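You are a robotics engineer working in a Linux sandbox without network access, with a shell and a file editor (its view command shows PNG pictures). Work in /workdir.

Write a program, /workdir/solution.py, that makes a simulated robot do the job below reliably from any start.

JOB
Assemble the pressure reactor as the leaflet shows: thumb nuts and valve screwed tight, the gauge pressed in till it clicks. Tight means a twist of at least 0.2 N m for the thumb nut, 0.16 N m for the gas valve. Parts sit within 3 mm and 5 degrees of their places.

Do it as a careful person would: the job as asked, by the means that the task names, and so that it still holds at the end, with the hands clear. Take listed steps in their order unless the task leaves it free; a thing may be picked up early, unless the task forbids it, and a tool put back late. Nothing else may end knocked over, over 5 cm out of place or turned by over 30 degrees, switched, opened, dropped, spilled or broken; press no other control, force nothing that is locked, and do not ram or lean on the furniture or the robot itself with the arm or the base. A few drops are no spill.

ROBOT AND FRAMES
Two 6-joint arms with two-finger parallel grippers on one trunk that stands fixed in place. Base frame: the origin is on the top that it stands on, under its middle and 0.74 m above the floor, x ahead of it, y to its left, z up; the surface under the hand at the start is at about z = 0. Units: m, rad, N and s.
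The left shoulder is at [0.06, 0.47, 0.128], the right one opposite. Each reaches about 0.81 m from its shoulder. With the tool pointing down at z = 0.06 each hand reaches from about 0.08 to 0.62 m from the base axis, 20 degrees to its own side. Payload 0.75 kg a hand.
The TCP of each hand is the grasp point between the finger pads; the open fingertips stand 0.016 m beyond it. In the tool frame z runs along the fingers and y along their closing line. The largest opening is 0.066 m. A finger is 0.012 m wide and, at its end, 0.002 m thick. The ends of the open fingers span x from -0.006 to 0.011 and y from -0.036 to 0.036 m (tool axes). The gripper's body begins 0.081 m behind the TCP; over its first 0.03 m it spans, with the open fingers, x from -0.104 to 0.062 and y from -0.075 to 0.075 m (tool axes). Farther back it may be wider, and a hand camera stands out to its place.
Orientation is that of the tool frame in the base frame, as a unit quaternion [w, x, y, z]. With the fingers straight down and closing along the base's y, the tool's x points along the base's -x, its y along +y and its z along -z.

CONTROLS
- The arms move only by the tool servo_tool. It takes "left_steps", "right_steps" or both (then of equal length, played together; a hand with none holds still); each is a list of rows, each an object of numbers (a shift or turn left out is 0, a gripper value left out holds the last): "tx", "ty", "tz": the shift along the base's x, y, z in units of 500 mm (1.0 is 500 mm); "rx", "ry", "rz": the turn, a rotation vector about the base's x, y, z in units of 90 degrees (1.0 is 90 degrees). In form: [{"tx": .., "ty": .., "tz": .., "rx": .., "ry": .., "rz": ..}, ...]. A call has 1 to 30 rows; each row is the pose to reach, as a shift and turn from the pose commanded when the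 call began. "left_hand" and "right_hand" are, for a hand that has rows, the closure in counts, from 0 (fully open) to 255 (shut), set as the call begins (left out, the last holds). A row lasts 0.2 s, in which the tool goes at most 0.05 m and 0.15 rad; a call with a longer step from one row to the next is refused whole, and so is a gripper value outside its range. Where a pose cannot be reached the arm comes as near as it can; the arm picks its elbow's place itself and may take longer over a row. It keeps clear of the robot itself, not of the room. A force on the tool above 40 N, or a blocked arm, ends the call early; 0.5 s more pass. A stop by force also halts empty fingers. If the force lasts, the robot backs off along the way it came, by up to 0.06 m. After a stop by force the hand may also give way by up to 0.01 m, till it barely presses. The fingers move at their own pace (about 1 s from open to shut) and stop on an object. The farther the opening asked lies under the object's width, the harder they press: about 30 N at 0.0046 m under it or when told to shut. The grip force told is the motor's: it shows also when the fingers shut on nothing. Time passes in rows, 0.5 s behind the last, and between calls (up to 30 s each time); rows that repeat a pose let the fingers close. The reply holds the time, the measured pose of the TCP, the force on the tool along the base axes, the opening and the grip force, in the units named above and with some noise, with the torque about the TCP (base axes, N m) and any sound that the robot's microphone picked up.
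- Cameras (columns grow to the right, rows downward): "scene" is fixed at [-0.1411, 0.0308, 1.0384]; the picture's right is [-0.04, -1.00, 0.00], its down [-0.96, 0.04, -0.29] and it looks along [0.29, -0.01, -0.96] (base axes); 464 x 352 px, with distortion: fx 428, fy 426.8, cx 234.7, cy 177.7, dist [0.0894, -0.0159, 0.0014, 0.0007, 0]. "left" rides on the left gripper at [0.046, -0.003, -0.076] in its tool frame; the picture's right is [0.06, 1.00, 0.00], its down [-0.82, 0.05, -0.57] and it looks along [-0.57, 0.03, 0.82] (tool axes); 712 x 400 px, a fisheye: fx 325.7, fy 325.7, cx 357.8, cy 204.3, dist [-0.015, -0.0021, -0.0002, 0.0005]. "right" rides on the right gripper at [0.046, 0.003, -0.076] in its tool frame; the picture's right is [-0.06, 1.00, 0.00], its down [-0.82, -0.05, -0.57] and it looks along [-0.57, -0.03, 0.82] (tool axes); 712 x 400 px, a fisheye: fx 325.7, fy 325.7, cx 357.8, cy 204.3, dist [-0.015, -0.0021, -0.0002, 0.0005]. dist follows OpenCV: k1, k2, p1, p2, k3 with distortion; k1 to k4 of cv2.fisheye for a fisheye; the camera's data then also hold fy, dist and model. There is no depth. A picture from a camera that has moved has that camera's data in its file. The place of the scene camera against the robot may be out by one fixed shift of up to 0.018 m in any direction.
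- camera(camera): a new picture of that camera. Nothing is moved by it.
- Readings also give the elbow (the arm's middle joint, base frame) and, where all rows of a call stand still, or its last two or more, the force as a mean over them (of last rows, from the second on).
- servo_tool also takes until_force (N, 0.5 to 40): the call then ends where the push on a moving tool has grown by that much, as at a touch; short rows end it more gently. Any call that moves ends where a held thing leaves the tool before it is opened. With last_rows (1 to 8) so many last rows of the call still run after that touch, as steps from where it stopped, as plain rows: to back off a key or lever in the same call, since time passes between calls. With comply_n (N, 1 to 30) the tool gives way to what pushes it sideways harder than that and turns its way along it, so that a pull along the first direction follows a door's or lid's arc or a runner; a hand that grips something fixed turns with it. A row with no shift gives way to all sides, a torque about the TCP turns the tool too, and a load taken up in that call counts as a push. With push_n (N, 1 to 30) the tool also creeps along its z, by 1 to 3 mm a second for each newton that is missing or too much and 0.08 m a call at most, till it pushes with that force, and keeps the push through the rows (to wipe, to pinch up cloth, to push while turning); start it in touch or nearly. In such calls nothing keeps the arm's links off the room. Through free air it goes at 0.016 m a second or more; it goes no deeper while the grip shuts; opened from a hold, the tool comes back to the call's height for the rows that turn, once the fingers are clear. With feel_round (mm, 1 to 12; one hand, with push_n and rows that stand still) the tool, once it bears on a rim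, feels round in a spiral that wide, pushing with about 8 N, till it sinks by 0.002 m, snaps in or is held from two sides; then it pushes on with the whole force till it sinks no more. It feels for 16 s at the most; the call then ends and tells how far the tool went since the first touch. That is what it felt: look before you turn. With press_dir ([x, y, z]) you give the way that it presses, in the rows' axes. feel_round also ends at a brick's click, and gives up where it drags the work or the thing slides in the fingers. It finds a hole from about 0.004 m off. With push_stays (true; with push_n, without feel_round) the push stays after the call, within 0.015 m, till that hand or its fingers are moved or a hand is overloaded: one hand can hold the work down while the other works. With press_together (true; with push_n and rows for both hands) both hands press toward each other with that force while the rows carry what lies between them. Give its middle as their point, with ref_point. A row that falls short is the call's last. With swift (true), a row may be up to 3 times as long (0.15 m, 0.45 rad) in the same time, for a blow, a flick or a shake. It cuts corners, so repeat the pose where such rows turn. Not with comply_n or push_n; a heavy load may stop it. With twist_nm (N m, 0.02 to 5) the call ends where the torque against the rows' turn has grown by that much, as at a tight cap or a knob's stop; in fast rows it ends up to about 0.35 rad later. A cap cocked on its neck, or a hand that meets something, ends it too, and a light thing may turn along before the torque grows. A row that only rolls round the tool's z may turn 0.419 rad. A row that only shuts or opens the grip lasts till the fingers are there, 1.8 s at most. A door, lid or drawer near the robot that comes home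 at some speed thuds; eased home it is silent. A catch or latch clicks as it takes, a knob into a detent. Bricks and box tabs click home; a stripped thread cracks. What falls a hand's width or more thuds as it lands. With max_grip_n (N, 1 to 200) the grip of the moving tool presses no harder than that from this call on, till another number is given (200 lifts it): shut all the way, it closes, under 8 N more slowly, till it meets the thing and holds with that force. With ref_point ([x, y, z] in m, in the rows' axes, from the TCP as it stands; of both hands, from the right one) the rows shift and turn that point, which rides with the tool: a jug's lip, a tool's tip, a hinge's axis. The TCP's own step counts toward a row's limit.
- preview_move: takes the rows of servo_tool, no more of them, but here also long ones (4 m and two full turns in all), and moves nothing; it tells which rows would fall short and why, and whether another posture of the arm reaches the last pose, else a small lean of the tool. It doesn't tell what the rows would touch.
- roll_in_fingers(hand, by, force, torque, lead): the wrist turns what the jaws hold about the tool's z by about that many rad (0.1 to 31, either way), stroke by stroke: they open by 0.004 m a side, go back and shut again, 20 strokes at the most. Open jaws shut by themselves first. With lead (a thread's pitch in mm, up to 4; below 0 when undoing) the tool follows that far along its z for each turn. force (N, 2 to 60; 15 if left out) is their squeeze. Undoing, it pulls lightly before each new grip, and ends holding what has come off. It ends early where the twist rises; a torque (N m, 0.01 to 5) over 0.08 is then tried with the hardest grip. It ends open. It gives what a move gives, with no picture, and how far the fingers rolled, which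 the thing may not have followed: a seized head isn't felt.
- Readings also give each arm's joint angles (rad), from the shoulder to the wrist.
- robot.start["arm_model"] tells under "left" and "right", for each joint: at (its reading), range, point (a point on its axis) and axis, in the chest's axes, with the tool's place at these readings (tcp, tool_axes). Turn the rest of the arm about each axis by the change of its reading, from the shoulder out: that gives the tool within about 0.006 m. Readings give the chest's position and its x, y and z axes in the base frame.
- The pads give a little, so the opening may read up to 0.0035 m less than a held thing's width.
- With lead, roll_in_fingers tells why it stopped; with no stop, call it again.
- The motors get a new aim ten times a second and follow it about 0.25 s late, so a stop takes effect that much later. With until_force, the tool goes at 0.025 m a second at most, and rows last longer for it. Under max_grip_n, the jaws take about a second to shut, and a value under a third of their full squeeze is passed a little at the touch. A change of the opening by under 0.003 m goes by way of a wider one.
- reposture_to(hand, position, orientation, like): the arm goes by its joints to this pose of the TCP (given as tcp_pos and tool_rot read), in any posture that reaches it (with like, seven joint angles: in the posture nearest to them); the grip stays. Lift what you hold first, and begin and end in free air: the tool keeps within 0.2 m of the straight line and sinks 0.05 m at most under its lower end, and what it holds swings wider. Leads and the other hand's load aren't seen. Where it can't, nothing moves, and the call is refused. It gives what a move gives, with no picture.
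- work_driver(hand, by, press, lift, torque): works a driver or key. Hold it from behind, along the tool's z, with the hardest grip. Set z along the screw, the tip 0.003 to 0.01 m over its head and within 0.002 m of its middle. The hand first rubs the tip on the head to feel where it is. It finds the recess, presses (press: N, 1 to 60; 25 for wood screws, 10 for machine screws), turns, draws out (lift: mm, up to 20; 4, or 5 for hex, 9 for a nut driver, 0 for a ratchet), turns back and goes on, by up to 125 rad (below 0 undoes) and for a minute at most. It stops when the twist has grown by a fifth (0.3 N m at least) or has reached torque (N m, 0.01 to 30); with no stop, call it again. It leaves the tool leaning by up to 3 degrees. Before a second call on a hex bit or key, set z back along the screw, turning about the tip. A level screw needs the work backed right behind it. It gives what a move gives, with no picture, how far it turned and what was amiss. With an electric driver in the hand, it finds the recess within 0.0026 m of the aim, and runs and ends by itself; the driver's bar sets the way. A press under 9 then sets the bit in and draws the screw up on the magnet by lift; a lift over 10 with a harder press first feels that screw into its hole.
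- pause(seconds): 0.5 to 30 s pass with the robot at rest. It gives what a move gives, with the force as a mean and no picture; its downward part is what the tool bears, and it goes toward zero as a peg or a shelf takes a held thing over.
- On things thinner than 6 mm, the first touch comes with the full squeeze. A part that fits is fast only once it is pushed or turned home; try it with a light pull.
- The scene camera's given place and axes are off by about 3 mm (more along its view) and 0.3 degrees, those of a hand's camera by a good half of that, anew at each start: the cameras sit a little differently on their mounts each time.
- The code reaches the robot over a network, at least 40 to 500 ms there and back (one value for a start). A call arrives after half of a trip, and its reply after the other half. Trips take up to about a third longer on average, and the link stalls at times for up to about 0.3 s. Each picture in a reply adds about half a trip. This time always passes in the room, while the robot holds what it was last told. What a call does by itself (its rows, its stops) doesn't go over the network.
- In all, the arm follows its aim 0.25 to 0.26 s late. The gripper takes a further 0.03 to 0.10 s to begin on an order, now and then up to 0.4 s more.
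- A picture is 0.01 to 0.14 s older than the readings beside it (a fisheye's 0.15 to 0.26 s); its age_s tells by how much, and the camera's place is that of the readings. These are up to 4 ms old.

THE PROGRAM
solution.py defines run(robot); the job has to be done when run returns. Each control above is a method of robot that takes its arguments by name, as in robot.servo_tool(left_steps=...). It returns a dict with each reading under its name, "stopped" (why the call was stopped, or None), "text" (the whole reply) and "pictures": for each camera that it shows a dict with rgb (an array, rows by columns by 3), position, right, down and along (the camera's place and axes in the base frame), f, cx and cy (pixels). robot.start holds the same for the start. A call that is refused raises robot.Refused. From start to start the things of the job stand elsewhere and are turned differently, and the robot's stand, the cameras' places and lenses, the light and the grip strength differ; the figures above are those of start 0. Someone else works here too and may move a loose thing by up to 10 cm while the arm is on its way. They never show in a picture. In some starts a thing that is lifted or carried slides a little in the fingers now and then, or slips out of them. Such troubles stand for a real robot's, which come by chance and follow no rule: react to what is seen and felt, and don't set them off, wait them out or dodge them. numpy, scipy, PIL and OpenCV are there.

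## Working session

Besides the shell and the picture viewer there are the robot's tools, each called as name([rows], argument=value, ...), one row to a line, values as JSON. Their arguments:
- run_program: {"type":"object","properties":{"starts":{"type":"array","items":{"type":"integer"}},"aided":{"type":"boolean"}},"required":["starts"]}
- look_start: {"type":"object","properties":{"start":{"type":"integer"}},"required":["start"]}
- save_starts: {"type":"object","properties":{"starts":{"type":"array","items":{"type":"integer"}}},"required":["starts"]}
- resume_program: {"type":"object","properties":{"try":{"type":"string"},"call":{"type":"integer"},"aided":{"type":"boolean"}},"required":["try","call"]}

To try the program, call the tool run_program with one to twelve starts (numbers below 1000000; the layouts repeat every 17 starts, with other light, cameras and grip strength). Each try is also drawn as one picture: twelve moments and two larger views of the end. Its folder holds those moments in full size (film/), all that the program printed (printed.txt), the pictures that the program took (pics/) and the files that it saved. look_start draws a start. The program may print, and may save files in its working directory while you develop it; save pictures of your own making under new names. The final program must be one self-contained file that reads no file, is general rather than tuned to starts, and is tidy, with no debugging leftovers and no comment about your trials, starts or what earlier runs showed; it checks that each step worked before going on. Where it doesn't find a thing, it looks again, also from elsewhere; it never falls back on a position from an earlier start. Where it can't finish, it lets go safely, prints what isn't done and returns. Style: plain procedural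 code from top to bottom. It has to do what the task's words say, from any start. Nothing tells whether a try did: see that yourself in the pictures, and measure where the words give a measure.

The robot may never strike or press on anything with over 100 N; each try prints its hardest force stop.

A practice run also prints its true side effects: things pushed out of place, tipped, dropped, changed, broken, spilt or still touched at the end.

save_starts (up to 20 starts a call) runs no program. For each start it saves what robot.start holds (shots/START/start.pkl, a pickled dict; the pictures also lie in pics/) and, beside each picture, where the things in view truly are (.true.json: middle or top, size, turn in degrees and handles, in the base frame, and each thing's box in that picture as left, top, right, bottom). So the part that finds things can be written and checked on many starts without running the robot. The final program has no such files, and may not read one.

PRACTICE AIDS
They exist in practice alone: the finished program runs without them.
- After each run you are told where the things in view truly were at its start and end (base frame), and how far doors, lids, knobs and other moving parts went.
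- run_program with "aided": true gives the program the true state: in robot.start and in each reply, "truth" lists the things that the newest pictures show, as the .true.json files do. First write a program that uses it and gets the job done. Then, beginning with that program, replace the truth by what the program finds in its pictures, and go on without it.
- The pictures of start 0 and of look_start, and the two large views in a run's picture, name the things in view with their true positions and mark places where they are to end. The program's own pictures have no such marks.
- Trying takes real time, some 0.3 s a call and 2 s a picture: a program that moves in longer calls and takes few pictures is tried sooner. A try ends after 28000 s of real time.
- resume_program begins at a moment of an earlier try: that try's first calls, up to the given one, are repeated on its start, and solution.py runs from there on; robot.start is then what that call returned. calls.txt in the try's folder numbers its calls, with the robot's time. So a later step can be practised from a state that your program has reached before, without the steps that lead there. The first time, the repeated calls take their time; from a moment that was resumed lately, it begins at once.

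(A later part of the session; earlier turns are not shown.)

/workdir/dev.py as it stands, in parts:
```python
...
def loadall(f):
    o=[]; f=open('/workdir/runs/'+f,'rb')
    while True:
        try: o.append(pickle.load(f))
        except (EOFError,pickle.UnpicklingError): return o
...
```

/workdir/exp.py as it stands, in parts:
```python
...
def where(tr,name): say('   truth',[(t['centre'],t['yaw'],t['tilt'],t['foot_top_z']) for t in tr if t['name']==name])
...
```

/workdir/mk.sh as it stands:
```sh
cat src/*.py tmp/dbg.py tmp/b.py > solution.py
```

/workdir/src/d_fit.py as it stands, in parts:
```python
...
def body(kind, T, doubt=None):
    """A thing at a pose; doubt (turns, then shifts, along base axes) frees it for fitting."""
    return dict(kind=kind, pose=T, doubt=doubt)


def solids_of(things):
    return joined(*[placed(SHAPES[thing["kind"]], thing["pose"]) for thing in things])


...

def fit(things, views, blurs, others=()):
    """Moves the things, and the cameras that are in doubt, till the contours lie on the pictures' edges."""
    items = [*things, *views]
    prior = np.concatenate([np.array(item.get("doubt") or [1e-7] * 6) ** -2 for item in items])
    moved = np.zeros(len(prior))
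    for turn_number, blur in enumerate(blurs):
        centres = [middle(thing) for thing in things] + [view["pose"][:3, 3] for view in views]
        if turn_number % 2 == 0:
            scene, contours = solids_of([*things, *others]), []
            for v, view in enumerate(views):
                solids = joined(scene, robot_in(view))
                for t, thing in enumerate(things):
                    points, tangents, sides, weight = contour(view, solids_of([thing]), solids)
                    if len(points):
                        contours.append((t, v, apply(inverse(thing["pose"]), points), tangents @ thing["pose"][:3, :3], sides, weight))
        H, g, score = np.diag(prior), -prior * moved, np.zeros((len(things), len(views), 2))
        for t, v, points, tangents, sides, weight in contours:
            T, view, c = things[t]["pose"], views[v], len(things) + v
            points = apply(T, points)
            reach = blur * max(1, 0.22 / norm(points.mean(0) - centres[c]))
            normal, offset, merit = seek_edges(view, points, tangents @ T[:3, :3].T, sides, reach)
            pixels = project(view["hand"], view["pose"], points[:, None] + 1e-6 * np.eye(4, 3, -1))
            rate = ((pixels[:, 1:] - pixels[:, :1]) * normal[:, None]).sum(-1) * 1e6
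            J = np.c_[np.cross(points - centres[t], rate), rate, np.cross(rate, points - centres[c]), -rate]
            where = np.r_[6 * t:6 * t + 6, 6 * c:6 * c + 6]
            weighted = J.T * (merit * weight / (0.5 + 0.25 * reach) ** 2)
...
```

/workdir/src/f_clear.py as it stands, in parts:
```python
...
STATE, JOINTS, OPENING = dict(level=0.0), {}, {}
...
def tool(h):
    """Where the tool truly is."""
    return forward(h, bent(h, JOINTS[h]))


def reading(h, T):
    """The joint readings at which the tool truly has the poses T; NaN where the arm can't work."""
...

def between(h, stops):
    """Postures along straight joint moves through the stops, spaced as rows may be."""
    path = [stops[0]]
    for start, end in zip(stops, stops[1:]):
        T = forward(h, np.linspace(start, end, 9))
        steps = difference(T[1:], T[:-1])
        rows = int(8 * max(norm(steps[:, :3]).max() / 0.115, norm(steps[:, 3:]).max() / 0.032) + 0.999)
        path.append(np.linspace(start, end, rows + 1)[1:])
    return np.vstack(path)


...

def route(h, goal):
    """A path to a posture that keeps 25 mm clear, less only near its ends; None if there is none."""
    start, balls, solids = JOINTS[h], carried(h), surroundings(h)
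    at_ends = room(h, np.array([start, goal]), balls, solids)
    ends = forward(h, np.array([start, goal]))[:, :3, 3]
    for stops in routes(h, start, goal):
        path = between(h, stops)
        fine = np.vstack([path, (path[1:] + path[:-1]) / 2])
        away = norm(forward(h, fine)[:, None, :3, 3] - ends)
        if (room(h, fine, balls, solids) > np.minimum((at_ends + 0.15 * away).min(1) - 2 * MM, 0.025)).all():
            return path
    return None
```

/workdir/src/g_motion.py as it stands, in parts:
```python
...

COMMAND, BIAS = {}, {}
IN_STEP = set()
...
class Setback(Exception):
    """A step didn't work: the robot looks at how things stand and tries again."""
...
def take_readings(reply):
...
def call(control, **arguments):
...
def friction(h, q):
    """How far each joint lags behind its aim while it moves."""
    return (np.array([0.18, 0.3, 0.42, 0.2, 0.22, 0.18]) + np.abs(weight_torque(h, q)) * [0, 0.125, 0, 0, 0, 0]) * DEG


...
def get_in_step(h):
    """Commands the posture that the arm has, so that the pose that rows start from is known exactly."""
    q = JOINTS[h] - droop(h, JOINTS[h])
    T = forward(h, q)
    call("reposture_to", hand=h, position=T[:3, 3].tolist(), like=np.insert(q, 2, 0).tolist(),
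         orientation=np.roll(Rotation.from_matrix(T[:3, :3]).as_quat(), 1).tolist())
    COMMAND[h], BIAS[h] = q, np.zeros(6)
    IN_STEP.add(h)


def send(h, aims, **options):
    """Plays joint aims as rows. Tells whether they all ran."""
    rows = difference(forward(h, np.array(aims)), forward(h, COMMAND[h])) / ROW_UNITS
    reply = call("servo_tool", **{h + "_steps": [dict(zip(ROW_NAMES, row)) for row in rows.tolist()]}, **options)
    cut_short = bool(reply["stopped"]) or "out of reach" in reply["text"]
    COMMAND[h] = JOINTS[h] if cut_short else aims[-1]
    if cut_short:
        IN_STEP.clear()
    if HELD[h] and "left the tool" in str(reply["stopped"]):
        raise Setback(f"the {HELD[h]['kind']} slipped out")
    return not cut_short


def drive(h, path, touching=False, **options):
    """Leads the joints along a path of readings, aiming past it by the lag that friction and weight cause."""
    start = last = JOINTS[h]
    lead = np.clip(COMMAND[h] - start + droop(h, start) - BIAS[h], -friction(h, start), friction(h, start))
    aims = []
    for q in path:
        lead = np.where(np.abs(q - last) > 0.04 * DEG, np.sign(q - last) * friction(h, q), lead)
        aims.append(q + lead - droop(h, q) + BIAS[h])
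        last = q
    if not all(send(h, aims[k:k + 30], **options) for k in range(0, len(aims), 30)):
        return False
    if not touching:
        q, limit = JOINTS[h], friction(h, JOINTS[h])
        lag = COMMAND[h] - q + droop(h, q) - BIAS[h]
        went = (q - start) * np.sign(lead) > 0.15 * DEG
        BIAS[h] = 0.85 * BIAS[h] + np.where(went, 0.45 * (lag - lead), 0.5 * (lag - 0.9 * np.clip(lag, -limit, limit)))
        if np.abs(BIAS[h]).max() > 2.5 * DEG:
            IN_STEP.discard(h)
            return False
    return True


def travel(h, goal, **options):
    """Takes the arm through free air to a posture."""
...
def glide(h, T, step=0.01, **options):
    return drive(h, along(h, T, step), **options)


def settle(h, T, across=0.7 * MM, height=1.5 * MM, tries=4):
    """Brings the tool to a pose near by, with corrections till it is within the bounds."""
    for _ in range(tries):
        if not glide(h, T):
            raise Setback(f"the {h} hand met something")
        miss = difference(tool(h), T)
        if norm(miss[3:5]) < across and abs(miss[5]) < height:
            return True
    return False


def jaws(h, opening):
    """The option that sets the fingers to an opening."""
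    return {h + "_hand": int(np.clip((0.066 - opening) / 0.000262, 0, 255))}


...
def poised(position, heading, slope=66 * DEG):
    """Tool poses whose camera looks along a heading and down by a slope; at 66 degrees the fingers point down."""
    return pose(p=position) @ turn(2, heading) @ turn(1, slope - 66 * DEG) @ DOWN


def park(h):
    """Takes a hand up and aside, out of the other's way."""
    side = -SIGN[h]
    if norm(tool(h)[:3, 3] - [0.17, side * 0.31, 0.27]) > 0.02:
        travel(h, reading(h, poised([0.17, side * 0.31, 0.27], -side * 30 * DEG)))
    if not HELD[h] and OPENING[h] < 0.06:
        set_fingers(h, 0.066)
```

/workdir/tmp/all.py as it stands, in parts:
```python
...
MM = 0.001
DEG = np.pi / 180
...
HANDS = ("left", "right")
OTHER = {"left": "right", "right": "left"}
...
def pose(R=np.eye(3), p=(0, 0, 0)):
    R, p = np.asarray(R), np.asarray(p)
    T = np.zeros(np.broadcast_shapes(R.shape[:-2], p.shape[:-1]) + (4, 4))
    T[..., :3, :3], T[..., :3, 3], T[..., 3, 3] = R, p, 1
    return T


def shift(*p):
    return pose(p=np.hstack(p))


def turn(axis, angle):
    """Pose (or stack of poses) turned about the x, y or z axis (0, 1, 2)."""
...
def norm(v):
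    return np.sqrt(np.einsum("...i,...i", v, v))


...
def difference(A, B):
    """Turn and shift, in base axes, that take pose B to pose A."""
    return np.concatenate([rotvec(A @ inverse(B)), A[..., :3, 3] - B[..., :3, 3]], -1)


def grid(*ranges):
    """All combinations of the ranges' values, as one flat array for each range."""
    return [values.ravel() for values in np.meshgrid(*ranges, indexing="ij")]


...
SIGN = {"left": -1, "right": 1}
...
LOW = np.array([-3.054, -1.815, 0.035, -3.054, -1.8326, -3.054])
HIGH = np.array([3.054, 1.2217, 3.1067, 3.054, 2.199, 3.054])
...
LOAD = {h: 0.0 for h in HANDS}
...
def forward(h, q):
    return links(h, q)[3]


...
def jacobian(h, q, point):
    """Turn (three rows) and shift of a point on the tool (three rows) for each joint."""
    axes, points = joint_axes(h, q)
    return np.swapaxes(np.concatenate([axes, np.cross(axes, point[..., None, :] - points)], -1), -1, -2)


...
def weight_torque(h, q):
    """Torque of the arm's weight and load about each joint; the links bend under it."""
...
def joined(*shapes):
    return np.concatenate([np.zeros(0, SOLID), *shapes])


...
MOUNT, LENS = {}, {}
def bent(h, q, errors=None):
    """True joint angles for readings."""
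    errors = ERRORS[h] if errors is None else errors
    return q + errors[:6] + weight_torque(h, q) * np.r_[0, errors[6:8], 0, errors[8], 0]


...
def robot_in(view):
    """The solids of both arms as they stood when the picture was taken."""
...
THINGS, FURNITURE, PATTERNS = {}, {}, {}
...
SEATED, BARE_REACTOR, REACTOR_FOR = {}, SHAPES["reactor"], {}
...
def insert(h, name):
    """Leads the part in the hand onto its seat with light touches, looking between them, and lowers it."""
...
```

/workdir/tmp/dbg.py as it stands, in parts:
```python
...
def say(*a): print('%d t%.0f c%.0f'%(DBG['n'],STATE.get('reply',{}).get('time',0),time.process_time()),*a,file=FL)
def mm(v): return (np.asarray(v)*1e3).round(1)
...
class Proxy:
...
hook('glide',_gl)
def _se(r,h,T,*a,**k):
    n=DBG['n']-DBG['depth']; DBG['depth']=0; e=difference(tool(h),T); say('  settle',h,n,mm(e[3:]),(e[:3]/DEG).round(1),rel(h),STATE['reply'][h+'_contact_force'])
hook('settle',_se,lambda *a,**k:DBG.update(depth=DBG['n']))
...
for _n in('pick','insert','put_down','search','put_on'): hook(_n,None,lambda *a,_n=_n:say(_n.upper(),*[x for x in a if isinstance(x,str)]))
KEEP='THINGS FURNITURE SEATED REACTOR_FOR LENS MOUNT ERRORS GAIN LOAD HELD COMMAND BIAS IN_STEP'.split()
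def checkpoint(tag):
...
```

```bash
cd /workdir; for r in 022 026; do echo == $r; sed -n '/^def run/,$p' runs/${r}_start4/solution.py; grep -v "TEXT \['stops so" runs/${r}_start4/log.txt | cut -c1-200 | head -60; done
```

```text
== 022
def run(robot):
    begin(robot,406); h='left'
    look('right',C+Z*.14,.24,85,5)
    for k in range(8):
        goto(h,pose(turn(2,yaw(true(h)@DOWN))[:3,:3],[.256,.119,.164-.001*min(k,2)])@DOWN,n=2)
        grip(h,255)
        r=spin(h,4.8,dz=-.001,twist_nm=.25); see('thumb nut')
        if r['stopped']:
            say('stopped',r['stopped']); r=call('pause',seconds=.5); say(r[h+'_wrist_torque'])
            r=spin(h,.3,step=.05,twist_nm=.25); see('thumb nut')
            for i in range(3): r=spin(h,.1,step=.05); see('thumb nut')
            snap(h,'t'); break
        grip(h,counts(.034)); spin(h,-4.8)
407 goto right [271.9 -59.7 164.3] 0 [-0.6  0.6 -4.5] [-0.1  0.4 -0.1] [2.3, 3.4, -1.1] 0.066 435.5
409 goto left [256. 119. 164.] 0 [-0.1  0.   0.9] [-0.2 -0.   0.3] [-2.5, 3.9, -1.6] 0.0346 436.7
410 grip left 255 0.0249 23.0 [257.9 120.2 164.5] [-1.4, 3.1, 0.0] 437.8 
411 spin 4.8 [-0.6 -2.4 -1. ] [ 1.4 -2.3 85.7] [257.3 117.8 163.5] [-3.0, 3.1, 7.6] [-0.19, -0.12, 0.02] 0.0248 3.1 
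412    truth thumb nut [0.256, 0.119, 0.147] -112.0 0 [0.132, 0.163] rel [ -1.3   1.2 -16.5]
413 grip left 122 0.0348 0.0 [258.2 116.8 162.2] [1.5, -2.2, 1.6] 442.4 
414 spin -4.8 [ 1.2 -2.5 -3.9] [ -1.2   2.8 -85.8] [259.4 114.3 158.2] [1.9, -5.0, 4.2] [0.01, 0.01, -0.05] 0.0346 3.1 
416 goto left [256. 119. 163.] 1 [-0.   0.2  0.9] [-0.2 -0.2  0.2] [3.2, -4.9, 0.3] 0.0348 447.3
417 grip left 255 0.0243 22.9 [258.1 120.1 163.7] [5.6, -4.4, 1.3] 448.4 
418 spin 4.8 [ 1.9 -1.   1.7] [-0.4 -1.7 86. ] [260.  119.1 165.4] [7.4, -6.8, 0.2] [-0.1, -0.11, 0.05] 0.0242 3.1 
419    truth thumb nut [0.256, 0.119, 0.146] -16.0 0 [0.131, 0.162] rel [ -4.   -0.1 -19.4]
420 grip left 122 0.0349 0.1 [255.1 118.8 163.1] [2.4, -4.3, 0.2] 452.9 
421 spin -4.8 [-0.6 -0.2 -0.5] [ -0.8   1.9 -85.9] [254.4 118.6 162.6] [3.3, -3.7, 0.8] [0.08, 0.08, -0.01] 0.0349 3.1 
424 goto left [256. 119. 162.] 2 [-0.8 -1.2  0.9] [-0.2 -0.2 -0. ] [0.5, -2.0, -1.4] 0.0349 458.8
425 grip left 255 0.0247 22.6 [258.4 118.8 163.2] [3.7, -1.3, -3.2] 459.9 
426 spin 4.8 [1.  0.1 2. ] [ 0.7 -1.7 85.3] [259.4 118.9 165.2] [3.2, 0.2, 0.1] [0.17, -0.05, 0.05] 0.0247 3.3 
427    truth thumb nut [0.256, 0.119, 0.146] 162.0 0 [0.13, 0.161] rel [ -3.4   0.1 -19.2]
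428 grip left 122 0.035 0.0 [256.9 115.1 164.9] [2.6, -4.0, 1.2] 464.6 
429 spin -4.8 [-0.2 -0.5 -0.1] [ -0.8   1.1 -85.7] [256.7 114.6 164.9] [2.3, -3.8, 1.0] [0.03, 0.11, -0.03] 0.035 3.1 
432 goto left [256. 119. 162.] 2 [-0.2  0.7 -1.4] [ 0.3  0.1 -0. ] [-1.9, 3.3, -1.1] 0.035 470.6
433 grip left 255 0.0249 23.4 [257.8 120.3 160.6] [1.3, 4.9, 0.8] 471.7 
434 spin 4.8 [-0.8 -2.4 -0.2] [ 1.8 -2.5 85.7] [257.  117.8 160.4] [0.1, 2.2, 8.2] [0.22, 0.04, 0.05] 0.025 3.2 
435    truth thumb nut [0.256, 0.119, 0.145] -80.0 0 [0.129, 0.16] rel [ -1.    1.2 -15.4]
436 grip left 122 0.0338 0.0 [257.4 115.9 160.1] [0.3, -2.4, 0.7] 476.3 
437 spin -4.8 [-0.9 -3.6 -1.9] [ -1.9   2.7 -85.9] [256.5 112.3 158.2] [2.5, -5.6, 5.3] [-0.03, -0.01, -0.03] 0.0338 3.1 
440 goto left [256. 119. 162.] 2 [0.5 0.5 1.5] [-0.1 -0.2  0.3] [2.7, -5.1, 0.7] 0.034 482.2
441 grip left 255 0.0249 22.8 [258.3 120.  163.5] [3.7, -4.6, 2.5] 483.2 
442 spin 4.8 [ 1.5 -0.7  2.5] [-0.6 -1.8 85.7] [259.8 119.2 166.1] [5.9, -9.5, 3.8] [-0.19, -0.07, 0.04] 0.0246 3.2 
443    truth thumb nut [0.256, 0.119, 0.144] 49.0 0 [0.128, 0.159] rel [ -3.8  -0.2 -22.1]
444 grip left 122 0.0348 0.0 [257.4 119.7 164.8] [2.6, -3.3, 1.1] 487.8 
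445 spin -4.8 [-0.8  0.  -2.8] [  0.    1.9 -85.7] [256.6 119.7 162. ] [2.8, -4.3, 0.6] [0.05, 0.1, 0.02] 0.0348 3.1 
448 goto left [256. 119. 162.] 2 [-0.6 -0.4  0.4] [ 0.  -0.   0.2] [1.2, 0.0, -2.8] 0.0348 493.6
449 grip left 255 0.0248 22.8 [258.3 119.8 164.3] [2.0, 3.3, -6.2] 494.7 
450 spin 4.8 [-0.4 -1.8  0.6] [ 0.5 -1.6 85.7] [257.9 118.1 165. ] [0.9, -0.4, -0.1] [0.2, 0.06, 0.03] 0.0245 3.1 
451    truth thumb nut [0.256, 0.119, 0.143] -177.0 0 [0.128, 0.159] rel [ -1.9   0.9 -22. ]
452 grip left 122 0.0349 0.0 [258.1 117.1 165. ] [1.9, -2.5, 0.2] 499.4 
453 spin -4.8 [-0.6 -2.4  0.6] [ -1.1   0.6 -85.5] [257.4 114.7 165.7] [2.8, -4.8, 1.4] [0.05, 0.04, 0.03] 0.0349 3.1 
455 goto left [256. 119. 162.] 1 [ 0.2  0.3 -1.2] [ 0.3  0.2 -0.2] [-2.6, 4.4, -1.6] 0.0349 504.4
456 grip left 255 0.0248 23.5 [258.4 119.6 160.9] [-0.1, 4.4, 1.5] 505.6 
457 spin 4.8 [-1.2 -1.9 -0.5] [ 1.7 -2.4 85.5] [257.3 117.7 160.4] [-0.3, 4.1, 8.9] [0.06, 0.03, 0.12] 0.0249 3.1 
458    truth thumb nut [0.256, 0.119, 0.142] -70.0 0 [0.127, 0.158] rel [ -1.3   1.3 -18.4]
459 grip left 122 0.0351 0.1 [256.  115.1 159. ] [-0.4, -1.6, 1.0] 510.2 
460 spin -4.8 [-13.5 -19.9  -2.3] [ -4.5   1.1 -91.9] [242.5  95.2 156.7] [3.5, -34.4, 0.8] [0.02, 0.42, -1.08] 0.0342 3.1 
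461 STOP stopped in row 1 (left hand): the force on the tool passed its limit at 42 N (the readings are from 
463 STOP stopped in row 1 (left hand): the force on the tool passed its limit at 40 N (the readings are from 
463 goto left [256. 119. 162.] 2 [-14.9 -22.9  -4.9] [-2.7  1.2 -3.9] [0.1, 0.5, 0.7] 0.0337 516.1
464 grip left 255 0.0 18.1 [243.8  96.2 157.1] [1.2, 0.2, 0.0] 517.5 ['stops so far: 2, the hardest at 42 N']
465 spin 4.8 [-0.9 -1.  -7.1] [ 2.6  1.4 86.2] [242.9  95.1 150. ] [2.0, -3.7, 1.2] [0.03, 0.0, -0.04] 0.0 3.1 ['stops so far: 2, the hardest at 42 N']
466    truth thumb nut [0.256, 0.119, 0.142] -107.0 0 [0.127, 0.158] rel [13.1 23.9 -8. ]
467 grip left 122 0.0332 0.1 [233.4  89.6 151.1] [-2.6, -5.6, 0.3] 522.3 ['stops so far: 2, the hardest at 42 N']
468 spin -4.8 [5.7 3.  0.8] [ -3.   -1.3 -85.3] [239.1  92.5 151.9] [-1.4, -4.8, 3.6] [-0.13, 0.13, -0.07] 0.0334 3.1 ['stops so far: 2, the hardest at 42 N']
== 026
def run(robot):
    begin(robot,406); h='left'
    sync('right'); look('right',C+Z*.14,.24,85,5)
    call('servo_tool',left_steps=[dict(tz=.04),dict(tz=.06)]); sync(h)
    for k in range(9):
        T=rolled(h,.2575,.119,.167,2.6)
        goto(h,shift(0,0,.022)@T); goto(h,T,n=3,tol=1.2,step=.01)
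        grip(h,255)
        r=spin(h,5.2,dz=-.001,twist_nm=.25); see('thumb nut')
        if r['stopped']:
            r=call('pause',seconds=.5); say(r[h+'_wrist_torque']); see('reactor head')
            r=spin(h,.3,step=.05,twist_nm=.25); see('thumb nut')
            for i in range(4): r=spin(h,.05,step=.05); see('thumb nut')
            see('reactor head'); break
        grip(h,counts(.036)); line(h,[0,0,.022])
408 goto right [271.9 -59.7 164.3] 0 [ 0.5 -0.2 -3.6] [-0.2  0.1  0.1] [2.2, 3.6, -0.9] 0.066 436.4
412 goto left [257.5 119.  189. ] 0 [ 0.4 -0.2  0. ] [0.  0.2 0.1] [1.5, -2.5, 1.8] 0.0346 440.4
413 goto left [257.5 119.  167. ] 0 [0.7 0.2 0.7] [-0.2 -0.  -0.1] [0.4, -0.6, 2.0] 0.0346 441.7
414 grip left 255 0.0246 23.1 [258.6 119.5 167.1] [1.2, -0.8, 7.0] 442.8 
415 spin 5.2 [-0.4 -0.2 -0.8] [   0.     0.     0.1    0.1   -0.1 -297. ] [258.2 119.4 166.3] [-1.0, 1.4, -2.3] [-0.25, 0.04, 0.03] 0.0246 3.7 
416    truth thumb nut [0.256, 0.119, 0.147] -136.0 0 [0.132, 0.163] rel [ -2.2  -0.4 -19.3]
417 grip left 114 0.0367 0.1 [258.7 118.6 166.5] [1.5, -2.3, 1.7] 447.9 
418 line [ 0.  0. 22.] [258.4 119.9 186.5] [-0.3  1.3 -2. ] [0.4 0.2 0. ] [0.1, -0.7, -2.8] 0.0367 449.3 
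421 goto left [257.5 119.  189. ] 0 [ 1.4 -0.7  4.2] [-0.5 -0.4 -0.2] [0.3, -1.4, -0.3] 0.0367 462.0
422 goto left [257.5 119.  167. ] 0 [-0.2  0.3 -0.1] [-0.1 -0.1  0.2] [0.6, -1.2, 2.6] 0.0367 463.4
423 grip left 255 0.025 23.0 [258.4 120.1 165.6] [3.1, 0.9, 6.5] 464.5 
424 spin 5.2 [-0.7 -0.8 -0.8] [   0.1    0.1    0.     0.    -0.1 -297.2] [257.6 119.3 164.8] [-0.2, 0.4, 2.1] [-0.21, 0.02, 0.03] 0.025 3.8 
425    truth thumb nut [0.256, 0.119, 0.146] -71.0 0 [0.131, 0.162] rel [ -1.6  -0.3 -18.8]
426 grip left 114 0.0369 0.1 [257.7 119.3 164.8] [-0.7, -0.8, -0.5] 469.7 
427 line [ 0.  0. 22.] [256.9 121.  182.9] [-0.7  1.7 -4. ] [0.6 0.3 0. ] [-1.1, 0.4, -2.7] 0.0369 471.1 
430 goto left [257.5 119.  189. ] 0 [0.3 0.1 2.7] [-0.2 -0.2  0. ] [-0.4, 0.5, -2.4] 0.0369 483.9
431 goto left [257.5 119.  167. ] 0 [-1.1 -0.  -1. ] [-0.   0.1  0. ] [0.7, -1.1, 1.4] 0.0369 485.2
432 grip left 255 0.025 23.2 [258.7 120.3 165.4] [1.6, -1.7, 8.7] 486.3 
433 spin 5.2 [-1.3 -1.1 -0.9] [   0.2    0.2   -0.1    0.     0.1 -297.5] [257.4 119.2 164.5] [-3.2, 3.5, -1.0] [-0.25, 0.0, 0.03] 0.025 3.8 
434    truth thumb nut [0.256, 0.119, 0.145] -4.0 0 [0.13, 0.161] rel [ -1.4  -0.2 -19.5]
435 grip left 114 0.0371 0.1 [258.  119.5 164.5] [-0.1, 1.1, -0.8] 491.5 
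436 line [ 0.  0. 22.] [259.4 119.  186.5] [ 1.3 -0.5 -0.1] [0.5 0.2 0.1] [0.4, 0.2, -2.5] 0.0371 492.9 
439 goto left [257.5 119.  189. ] 0 [ 1.5 -1.1  1.2] [-0.4 -0.3  0. ] [1.8, -1.8, -0.3] 0.0371 505.8
440 goto left [257.5 119.  167. ] 0 [ 0.2 -0.2  0.4] [-0.3 -0.3  0. ] [-0.1, -1.1, 1.8] 0.0371 507.1
441 grip left 255 0.025 23.1 [258.7 119.1 166.8] [0.9, 0.0, 6.7] 508.2 
442 spin 5.2 [-0.2 -0.  -0.6] [   0.    -0.     0.1    0.    -0.1 -296.9] [258.5 119.1 166.2] [1.1, -1.1, -4.7] [-0.23, 0.03, 0.01] 0.025 3.7 
443    truth thumb nut [0.256, 0.119, 0.144] 60.0 0 [0.129, 0.16] rel [ -2.5  -0.1 -22.2]
444 grip left 114 0.0366 0.0 [258.4 119.3 166.2] [-0.5, -1.2, 0.0] 513.3 
445 line [ 0.  0. 22.] [258.3 120.  184.7] [-0.1  0.7 -3.4] [0.5 0.3 0. ] [-0.9, 1.4, -2.5] 0.0366 514.6 
448 goto left [257.5 119.  189. ] 0 [0.3 0.3 3. ] [-0.1 -0.  -0.2] [-0.5, 0.6, -2.9] 0.0366 527.3
450 goto left [257.5 119.  167. ] 1 [ 0.  -0.2 -1. ] [ 0.1  0.1 -0.2] [-2.4, 4.9, -1.5] 0.0366 529.5
451 grip left 255 0.0249 23.1 [258.8 118.2 166. ] [-1.9, 5.9, 0.9] 530.8 
452 spin 5.2 [ 0.3  0.3 -0.7] [  -0.     0.     0.1   -0.1   -0.1 -297. ] [259.  118.5 165.3] [0.0, -0.7, 1.2] [-0.05, 0.08, 0.01] 0.0249 3.7 
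453    truth thumb nut [0.256, 0.119, 0.143] 122.0 0 [0.127, 0.158] rel [ -3.    0.5 -22.3]
454 grip left 114 0.0366 0.1 [259.  117.7 165.3] [0.7, -0.9, 0.5] 536.0 
455 line [ 0.  0. 22.] [259.2 117.9 184.9] [ 0.2  0.3 -2.4] [0.2 0.2 0.1] [0.6, 0.7, -2.2] 0.0366 537.3 
458 goto left [257.5 119.  189. ] 0 [ 0.1 -1.3  3. ] [-0.2 -0.2  0. ] [-0.6, -0.9, -1.1] 0.0366 550.1
461 goto left [257.5 119.  167. ] 2 [ 0.6 -0.  -0.5] [-0.3  0.1  0.1] [1.4, -1.3, -0.8] 0.0366 553.2
462 grip left 255 0.0248 22.4 [258.8 119.1 166.7] [0.5, -0.9, -4.5] 554.4 
463 spin 5.2 [ 0.1 -0.1 -0.5] [  -0.     0.     0.     0.    -0.1 -296.7] [258.9 118.9 166.2] [-0.5, -0.5, 0.8] [0.01, -0.02, 0.15] 0.025 4.5 
464    truth thumb nut [0.256, 0.119, 0.142] -130.0 0 [0.127, 0.158] rel [ -2.9   0.1 -24.2]
465 grip left 114 0.0364 0.2 [259.1 119.  166.2] [0.0, -1.4, 0.5] 560.8 
466 line [ 0.  0. 22.] [259.4 118.9 186.7] [ 0.3 -0.1 -1.5] [ 0.3  0.2 -0.4] [-0.5, -0.2, -1.6] 0.0364 562.1 
469 goto left [257.5 119.  189. ] 0 [0.3 0.  3.4] [-0.2 -0.2 -0.1] [1.3, -0.9, -0.5] 0.0364 574.9
471 goto left [257.5 119.  167. ] 1 [-0.4 -0.2  0.1] [-0.  -0.1  0. ] [-0.3, -1.2, 0.9] 0.0364 577.1
472 grip left 255 0.0245 23.1 [258.5 119.9 166.2] [1.2, -0.8, 4.3] 578.2 
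473 spin 5.2 [10.2 -5.7  0.1] [  -0.6    0.1   -0.2   -0.6   -2.7 -296. ] [268.7 114.2 166.3] [17.8, -25.6, -2.7] [-0.01, -0.32, 0.31] 0.0175 3.7 
474    truth thumb nut [0.256, 0.119, 0.142] -164.0 0 [0.126, 0.158] rel [-12.7   4.8 -24.3]
475 grip left 114 0.0362 0.0 [268.8 113.7 166.2] [0.5, 1.1, -1.5] 584.3 ["left hand out of reach, approached as far as the arm can: row 1 (row 1: the arm can't take that pose from this posture; short 
476 line [ 0.  0. 22.] [267.1 113.3 185.3] [-1.7 -0.4 -2.9] [-1.8 -1.4  1.5] [1.1, 0.9, -2.6] 0.0362 585.7 
479 goto left [257.5 119.  189. ] 0 [ 2.7 -2.2 -2.3] [-1.3  2.3  1.3] [2.8, -4.0, 0.9] 0.0362 598.5
483 goto left [257.5 119.  167. ] 3 [-0.8  0.1 -1.1] [-0.3  0.2  0.4] [-1.2, 3.2, -0.3] 0.0362 602.5
484 grip left 255 0.0245 23.1 [258.6 118.7 165.8] [-1.8, 4.9, -0.1] 603.7 
485 spin 5.2 [ 3.1 -1.7 -2.9] [   1.    -0.2    0.9   -2.6   -2.  -295. ] [261.7 117.  162.8] [2.3, -4.0, 1.8] [0.07, 0.06, 0.04] 0.0245 3.7 
486    truth thumb nut [0.256, 0.119, 0.142] 175.0 0 [0.126, 0.157] rel [ -5.7   2.  -20.8]
487 grip left 114 0.0365 0.1 [261.1 116.7 162.7] [1.4, -3.3, 0.4] 608.8 
488 line [ 0.  0. 22.] [263.1 117.  181.7] [ 2.   0.3 -3. ] [-0.2 -2.2  0.7] [-0.5, -0.5, -1.9] 0.0365 610.2 
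491 goto left [257.5 119.  189. ] 0 [ 2.  -2.4  1.6] [-1.1  1.7  0.6] [3.0, -4.7, 1.8] 0.0365 623.0
495 goto left [257.5 119.  167. ] 3 [0.2 0.3 0.2] [-0.5  0.2  0.9] [-1.7, 4.0, -1.8] 0.0365 627.2
496 grip left 255 0.0247 22.7 [258.7 119.7 167.5] [-1.4, 5.7, -0.1] 628.3 
```

```bash
cd /workdir; grep -h -B4 -A12 "left the tool" runs/03[12]_*/log.txt | grep -v "fit#" | cut -c1-210 | head -90
```

```text
197 t415 c111   settle left 1 [-0.4  0.6 -1. ] [0.2 0.1 0.1]  [2.5, -2.0, -0.6]
199 t418 c111   settle left 2 [ 0.1  0.5 -0.5] [-0.1  0.1 -0.3]  [-0.4, 0.0, 1.5]
200 t419 c111   grip left 51.4 52.0 31.9 True
201 t419 c111 TEXT servo_tool ['stopped in row 6 (left hand): the held thing left the tool; the commanded pose is now the measured one']
201 t422 c111 SETBACK in send the head slipped out
201 t422 c111 RETRY the head slipped out
203 t425 c112   glide left [ 1.5 -1.1  2.3]  [0.2, -0.4, -2.6] 12.0 
203 t425 c112 PUT_ON head
203 t425 c112 SEARCH head
205 t427 c112   travel left [249.3 295.4 182.4] [ 0.9  1.4 -2.2]
207 t433 c112   travel left [344.6 245.3 153. ] [-1.1 -0.7  0.2]
210 t444 c112   travel left [197.5 189.4 151.9] [-1.1 -0.6 -0.8]
211 t444 c114 find head (array([250.6, 276.1,  25. ]), 1, 0.69)
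211 t444 c115 PLAN head left w 52.0 open 66.0 slant 0 at [250.6 276.1  25. ] relay None
211 t444 c115 PICK head
212 t449 c116   travel left [214.6 245.5  97.4] [-1.5  1.1  0.5]
```

```bash
cd /workdir; grep -v "fit#" runs/032_start125/log.txt | tail -22 | cut -c1-200; grep -v "fit#" runs/032_start122/log.txt | tail -22 | cut -c1-250
```

```text
158 t337 c102   glide left [ 0.5  0.8 -2.8] seat [  1.9   1.4 136.2] tilt 0.4 [-1.0, 0.9, -2.7] 56.0 
163 t342 c102   settle left 5 [0.8 0.9 0.4] [ 0.3 -0.2 -0.1] seat [ -0.3   0.8 135.4] tilt 0.4 [-2.7, 6.6, -1.3]
164 t344 c102   glide left [ 0.3 -0.2 -1.6] seat [ -0.8  -0.4 123.9] tilt 0.1 [1.1, -2.5, 1.4] 56.0 
165 t346 c102   glide left [ 0.5 -0.5  2.4] seat [ -0.3  -1.  121.4] tilt 0.3 [0.9, 0.4, 6.8] 56.0 
167 t348 c102   glide left [-2.1 -1.  -0.9]  [-0.6, 0.5, -3.2] 66.0 
169 t348 c103 INSPECT gasket [  0.5   0.3 112.9] tilt 1.4 yaw -14.5
169 t348 c103 CHECKPOINT gasket
169 t348 c103 PUT_ON head
169 t348 c104 PLAN head left w 52.0 open 66.0 slant 12 at [257.1 142.   24.4] relay None
169 t348 c104 PICK head
169 t348 c106 SETBACK in travel the right arm has no free way
169 t348 c106 RETRY the right arm has no free way
169 t348 c106 PUT_ON head
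169 t348 c107 PLAN head left w 52.0 open 66.0 slant 12 at [257.1 142.   24.4] relay None
169 t348 c107 PICK head
169 t348 c109 SETBACK in travel the right arm has no free way
169 t348 c109 RETRY the right arm has no free way
169 t348 c109 PUT_ON head
169 t348 c110 PLAN head left w 52.0 open 66.0 slant 12 at [257.1 142.   24.4] relay None
169 t348 c110 PICK head
169 t348 c111 SETBACK in travel the right arm has no free way
169 t348 c111 RETRY the right arm has no free way
209 t427 c112 RETRY the reactor doesn't show well enough
209 t427 c112 PUT_ON first nut
209 t427 c112 INSERT right first nut
210 t438 c112   travel right [358.4 -28.8 216. ] [-0.1  0.4  0.3]
211 t439 c112   settle right 1 [ 0.9 -1.  -1.9] [-0.5  0.2 -0.2] seat [  0.8  -1.3 154. ] tilt 0.5 [4.3, 6.7, 1.0]
212 t440 c112   travel left [278.9 -24.9 200.4] [-0.   0.7  3.9]
214 t440 c121 MEASURE first nut seat [  3.3  -3.1 151.5] tilt 1.4
216 t452 c121   settle right 2 [-0.2  0.5  0. ] [0.2 0.1 0. ] seat [ -0.2   0.6 148. ] tilt 0.2 [-3.5, -6.0, -3.2]
218 t452 c122 MEASURE first nut seat [ -0.5   0.9 146. ] tilt 0.9
223 t458 c122   settle right 5 [-1.1 -0.1  1.1] [-0.   0.1  0. ] seat [ -1.2  -0.2 144.1] tilt 0.1 [-0.8, 0.2, -2.6]
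224 t460 c122   glide right [-0.  -0.4 -1.2] seat [ -0.   -0.3 132.3] tilt 0.2 [4.3, 6.6, 0.9] 24.9 
225 t461 c122   glide right [-0.1 -0.3 -0.7] seat [ -0.1  -0.6 132.3] tilt 0.2 [-0.6, 0.8, -3.0] 24.9 
227 t462 c122 TEXT servo_tool ['heard: thud']
227 t464 c122   glide right [-1.2 -0.  -0. ]  [-3.2, -5.7, -3.3] 36.5 
229 t464 c123 SETBACK in inspect the first nut doesn't show on its seat
229 t464 c123 RETRY the first nut doesn't show on its seat
229 t464 c123 PUT_ON first nut
229 t464 c123 SEARCH first nut
231 t474 c124   travel left [171.4 309.6 269.9] [ 1.5 -0.4 -0.1]
232 t479 c124   travel right [428.  -96.8 154.3] [-1.5 -1.2  1.6]
234 t487 c124 SETBACK in send servo_tool was refused: row 3 steps farther than a row can; nothing moved
234 t487 c124 RETRY servo_tool was refused: row 3 steps farther than a row can; nothing moved
```

```bash
cd /workdir; cat > tmp/t10.py <<'E'
import sys; sys.path.insert(0,'/workdir')
from dev import *
for run in sys.argv[1:]:
  M=loadall(run+'/mov.pkl')
  for h in HANDS:
    L=[];T=[];W=[]
    for m in M:
        if m['h']!=h or not m['ok'] or m['load']: continue
        q=m['q']; LOAD[h]=0; J=jacobian(h,q,forward(h,q)[:3,3]); T.append(J.T@np.r_[m['torque'],m['force']]); L.append(m['aims'][-1]-q); W.append(weight_torque(h,q))
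    L,T,W=map(np.array,(L,T,W)); o=[]
    for j in range(6):
        A=np.c_[L[:,j],W[:,j],np.ones(len(L))]; x=np.linalg.lstsq(A,T[:,j],rcond=None)[0]; r=T[:,j]-A@x
        x2=np.linalg.lstsq(np.c_[T[:,j],W[:,j],np.ones(len(L))],L[:,j],rcond=None)[0]
        o.append('K %.1f..%.1f w %.2f c %.2f res %.3f sd %.2f'%(-x[0],-1/x2[0],x[1],x[2],r.std(),T[:,j].std()))
    print(run,h,len(L)); print('\n'.join(o))
E
python3 tmp/t10.py 032_start121 032_start125
```

```text
032_start121 left 174
K 6.5..1182.7 w 0.00 c -0.00 res 0.347 sd 0.35
K 18.3..213.2 w 0.02 c -0.46 res 1.034 sd 1.09
K 84.2..194.7 w 0.06 c -0.75 res 0.832 sd 1.11
K 7.1..204.8 w 0.06 c -0.00 res 0.136 sd 0.14
K -29.4..-400.1 w 0.31 c -0.05 res 0.588 sd 0.61
K 0.2..86.2 w 0.00 c 0.00 res 0.022 sd 0.02
032_start121 right 150
K 22.8..846.9 w 0.00 c 0.02 res 0.514 sd 0.52
K 14.9..92.3 w 0.04 c -0.23 res 0.703 sd 0.78
K 63.6..165.5 w 0.38 c -1.38 res 0.856 sd 1.10
K -1.4..-638.7 w 0.25 c 0.03 res 0.153 sd 0.16
K -36.1..-606.5 w -0.10 c -0.00 res 0.766 sd 0.79
K -0.2..-66.7 w 0.00 c 0.00 res 0.023 sd 0.02
032_start125 left 70
K 22.7..286.7 w 0.00 c 0.01 res 0.281 sd 0.29
K 16.7..334.3 w -0.05 c -0.18 res 1.322 sd 1.36
K 109.9..174.8 w 0.24 c -1.26 res 0.866 sd 1.42
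K -6.7..-168.4 w 0.27 c 0.02 res 0.132 sd 0.14
K -54.1..-354.8 w -0.05 c 0.07 res 0.772 sd 0.84
K 1.3..22.1 w 0.00 c 0.01 res 0.025 sd 0.03
032_start125 right 37
K 19.0..266.5 w 0.00 c -0.06 res 0.250 sd 0.26
K 17.6..193.9 w -0.04 c -0.34 res 0.817 sd 0.86
K 122.1..159.2 w -0.14 c -0.47 res 0.555 sd 1.16
K -2.4..-682.0 w 0.19 c 0.05 res 0.144 sd 0.14
K -16.7..-832.5 w -1.38 c 0.01 res 0.553 sd 0.59
K 1.2..15.2 w 0.00 c 0.01 res 0.019 sd 0.02
```

```bash
cd /workdir; cp -r src /tmp/src_032; python3 - <<'E'
import re
def sub(f,a,b,n=1):
    s=open(f).read(); assert s.count(a)>=1,(f,a); open(f,'w').write(s.replace(a,b) if n==0 else s.replace(a,b,n))
# --- per-view placement of held things
f='src/d_fit.py'
sub(f,'''def fit(things, views''','''def pose_in(view, thing):
    """Where a thing was when a picture was taken: what a hand holds drifts with it."""
    return view["drift"] @ thing["pose"] if "drift" in view and "grasp" in thing else thing["pose"]


def fit(things, views''')
sub(f,'''            scene, contours = solids_of([*things, *others]), []
            for v, view in enumerate(views):
                solids = joined(scene, robot_in(view))
                for t, thing in enumerate(things):
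''','''            scene, contours = solids_of(others), []
            for v, view in enumerate(views):
                seen = [body(thing["kind"], pose_in(view, thing)) for thing in things]
                solids = joined(solids_of(seen), scene, robot_in(view))
                for t, thing in enumerate(seen):
''')
sub(f,'''T, view, c = things[t]["pose"], views[v], len(things) + v''','''T, view, c = pose_in(views[v], things[t]), views[v], len(things) + v''')
# --- routes
f='src/f_clear.py'
s=open(f).read(); a=s.index('def between'); b=s.index('def route(h')
s=s[:a]+'''def between(h, stops, step=0.035):
    """Postures along straight joint moves through the stops, at most a step apart and a matching turn."""
    path = [stops[0]]
    for start, end in zip(stops, stops[1:]):
        T = forward(h, np.linspace(start, end, 9))
        ways = difference(T[1:], T[:-1])
        rows = int(8 * max(norm(ways[:, :3]).max() / 3.1, norm(ways[:, 3:]).max()) / step) + 1
        path.append(np.linspace(start, end, rows + 1)[1:])
    return np.vstack(path)


def escapes(h, q):
    """Postures by which the hand can leave a place: rising by the shoulder, or backing along its fingers."""
    backward = reading(h, forward(h, bent(h, q)) @ pose(p=np.outer([-0.05, -0.11], Z)))
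    lifted = q - np.outer([0, 0.12, 0.3, 0.55], np.eye(6)[1])
    return [stop for stop in (*lifted[:2], backward[0], lifted[2], backward[1], lifted[3]) if not np.isnan(stop).any()]


def routes(h, start, goal):
    """Ways from one posture to another: direct, by the escapes at both ends, and by random detours."""
    first, last = escapes(h, start), escapes(h, goal)
    for i, j in sorted(zip(*grid(range(len(first)), range(len(last)))), key=sum):
        yield [start, first[i], last[j], goal]
    random = np.random.default_rng(0)
    for _ in range(50):
        detour = (start + goal) / 2 + random.normal([0, -0.3, 0, 0, 0, 0], [0.3, 0.3, 0.3, 0.4, 0.3, 1.0])
        detour = np.clip(detour, np.maximum(LOW + 0.1, [-9, -9, 0.5, -9, 0.3, -9]), HIGH - 0.1)
        yield [start, random.choice(first), detour, random.choice(last), goal]


'''+s[b:]
open(f,'w').write(s)
# --- motion
f='src/g_motion.py'
sub(f,'COMMAND, BIAS = {}, {}','COMMAND, REACHED, BIAS, WAY = {}, {}, {}, {}')
sub(f,'''    COMMAND[h], BIAS[h] = q, np.zeros(6)
''','''    COMMAND[h], REACHED[h], BIAS[h], WAY[h] = q, JOINTS[h], np.zeros(6), np.zeros(6)
''')
sub(f,'''    COMMAND[h] = JOINTS[h] if cut_short else aims[-1]
''','''    COMMAND[h], REACHED[h] = JOINTS[h] if cut_short else aims[-1], JOINTS[h]
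''')
sub(f,'''    if not all(send(h, aims[k:k + 30]''','''    aims, WAY[h] = between(h, [COMMAND[h], *aims], 0.047)[1:], lead / friction(h, last)
    if not all(send(h, aims[k:k + 30]''')
s=open(f).read(); a=s.index('def settle'); b=s.index('def jaws')
s=s[:a]+'''def miss_at(h, T, point):
    """The turn, and the shift of a point on the tool, that are left to a pose."""
    return difference(T @ shift(point), tool(h) @ shift(point))


def nudge(h, T, point=(0, 0, 0), step=5 * MM):
    """One short step toward a pose, aimed for a point on the tool. It spares the stiff joints from turning back."""
    q, miss, weights = JOINTS[h], miss_at(h, T, point), np.repeat([1 / (0.7 * DEG), 1 / (0.15 * MM)], 3)
    miss = np.r_[0.7 * miss[:3], 0.85 * miss[3:5], np.clip(miss[5], -step, step)]
    A, drag = jacobian(h, bent(h, q), (tool(h) @ shift(point))[:3, 3]) * weights[:, None], friction(h, q)
    change = np.zeros(6)
    for _ in range(3):
        reluctance = np.where(change * WAY[h] < 0, drag / (0.3 * DEG) ** 2, 1 / (3 * DEG))
        change = np.linalg.lstsq(np.vstack([A, np.diag(reluctance)]), np.r_[miss * weights, np.zeros(6)], rcond=None)[0]
    way = np.where(np.abs(change) > np.maximum(0.1 * drag, 0.03 * DEG), np.sign(change), WAY[h])
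    aim = COMMAND[h] + q - REACHED[h] + change + 0.75 * (way - WAY[h]) * drag
    WAY[h] = way
    if not send(h, between(h, [COMMAND[h], aim], 0.047)[1:]):
        raise Setback(f"the {h} hand met something")


def settle(h, T, across=1 * MM, height=1.5 * MM, point=(0, 0, 0)):
    """Brings the tool to a pose near by, with corrections till it is within the bounds."""
    if norm(miss_at(h, T, point)[3:]) > 6 * MM and not glide(h, T):
        raise Setback(f"the {h} hand met something")
    for _ in range(5):
        miss = miss_at(h, T, point)
        if norm(miss[3:5]) < across and abs(miss[5]) < height and norm(miss[:3]) < 1.5 * DEG:
            return
        nudge(h, T, point)


'''+s[b:]
open(f,'w').write(s)
E
cat > tmp/b.py <<'E'
def run(robot):
    STATE['robot']=Proxy(robot); take_readings(robot.start); rng=np.random.default_rng(1)
    try:
      for h in HANDS:
        park(OTHER[h]); s=-SIGN[h]
        for x,y,z,az,sl in ((.26,.02,.23,0,0),(.31,.05,.23,60,0),(.25,-.04,.23,-60,25),(.33,0,.23,-50,12)):
            T=poised([x,s*y,z],s*az*DEG,(66-sl)*DEG)
            if np.isnan(reading(h,T)).any(): say('no reach',x,y); continue
            travel(h,reading(h,shift(0,0,.03)@T)); P=(0,0,.03)
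            for k in range(3):
                G=shift(*rng.normal(size=2)*MM,0)@T
                settle(h,shift(0,0,.009)@G,2*MM,3*MM,P)
                if k==0: call('pause',seconds=12)
                for i in range(8):
                    q=JOINTS[h]; c=COMMAND[h]; nudge(h,shift(0,0,-.006)@G,P,2*MM); e=-miss_at(h,G,P)
                    say('   ',mm(e[3:]),(e[:3]/DEG).round(1),'dc',((COMMAND[h]-c)/DEG).round(2),'dq',((JOINTS[h]-q)/DEG).round(2))
                    if e[5]<-3*MM: break
            for k in range(4):
                G=shift(rng.normal(size=3)*2*MM)@T; settle(h,G,.7*MM,1*MM,P)
    except Exception: say(traceback.format_exc())
E
python3 - <<'E'
s=open('/workdir/tmp/dbg.py').read()
s=s.replace("""def _se(r,h,T,*a,**k):
    n=DBG['n']-DBG['depth']; DBG['depth']=0; e=difference(tool(h),T); say""","""def _se(r,h,T,across=0,height=0,point=(0,0,0)):
    n=DBG['n']-DBG['depth']; DBG['depth']=0; e=-miss_at(h,T,point); say""")
s=s.replace("KEEP='THINGS FURNITURE SEATED REACTOR_FOR LENS","KEEP='THINGS FURNITURE SEATED LENS")
open('/workdir/tmp/dbg.py','w').write(s)
E
sh mk.sh; python3 -c "import solution"; rm -f log.txt views.pkl fits.pkl ck.pkl mov.pkl
```

```text
(no output)
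```

run_program(starts=[121])

```text
start 121: the program ran to its end; ended at 454 s after 344 calls; force stops 0; side effects: none; picture: runs/033_start121/film.png
truly, at the start (base frame, m): white liner middle [0.395, 0.383, 0.046], turned 78.0 degrees; liner lid middle [0.259, 0.453, 0.008], turned -63.0 degrees; red gasket middle [0.137, 0.251, 0.029], turned -76.0 degrees; reactor head middle [0.244, 0.278, 0.041], turned -76.0 degrees; thumb nut middle [0.389, 0.154, 0.016], turned 154.0 degrees; thumb nut middle [0.186, 0.046, 0.016], turned -145.0 degrees; thumb nut middle [0.336, 0.009, 0.016], turned -149.0 degrees; thumb nut middle [0.09, -0.012, 0.016], turned -80.0 degrees; gas valve middle [0.332, -0.201, 0.042], turned 20.0 degrees; pressure gauge middle [0.25, 0.012, 0.038], turned -17.0 degrees; green sample tube middle [0.309, -0.415, 0.101], turned -90.0 degrees; yellow sample tube middle [0.257, -0.415, 0.101], turned -90.0 degrees; red sample tube middle [0.361, -0.415, 0.101], turned -90.0 degrees; blue sample tube middle [0.413, -0.415, 0.101], turned -90.0 degrees; parts board middle [0.2, 0.267, 0.016], turned -76.0 degrees; tube holder middle [0.335, -0.415, 0.026], turned -90.0 degrees
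truly, at the end (base frame, m): white liner middle [0.395, 0.383, 0.046], turned 78.0 degrees; liner lid middle [0.259, 0.453, 0.008], turned -63.0 degrees; red gasket middle [0.137, 0.251, 0.029], turned -76.0 degrees; reactor head middle [0.244, 0.278, 0.041], turned -76.0 degrees; thumb nut middle [0.389, 0.154, 0.016], turned 154.0 degrees; thumb nut middle [0.186, 0.046, 0.016], turned -145.0 degrees; thumb nut middle [0.336, 0.009, 0.016], turned -149.0 degrees; thumb nut middle [0.09, -0.012, 0.016], turned -80.0 degrees; gas valve middle [0.332, -0.201, 0.042], turned 20.0 degrees; pressure gauge middle [0.25, 0.012, 0.038], turned -17.0 degrees; leaflet middle [0.521, -0.03, 0.133], turned -91.0 degrees; parts board middle [0.2, 0.267, 0.016], turned -76.0 degrees; parts board middle [0.286, -0.149, 0.012], turned -86.0 degrees; green sample tube middle [0.309, -0.415, 0.101], turned -90.0 degrees; red sample tube middle [0.361, -0.415, 0.101], turned -90.0 degrees; yellow sample tube middle [0.257, -0.415, 0.101], turned -90.0 degrees
```

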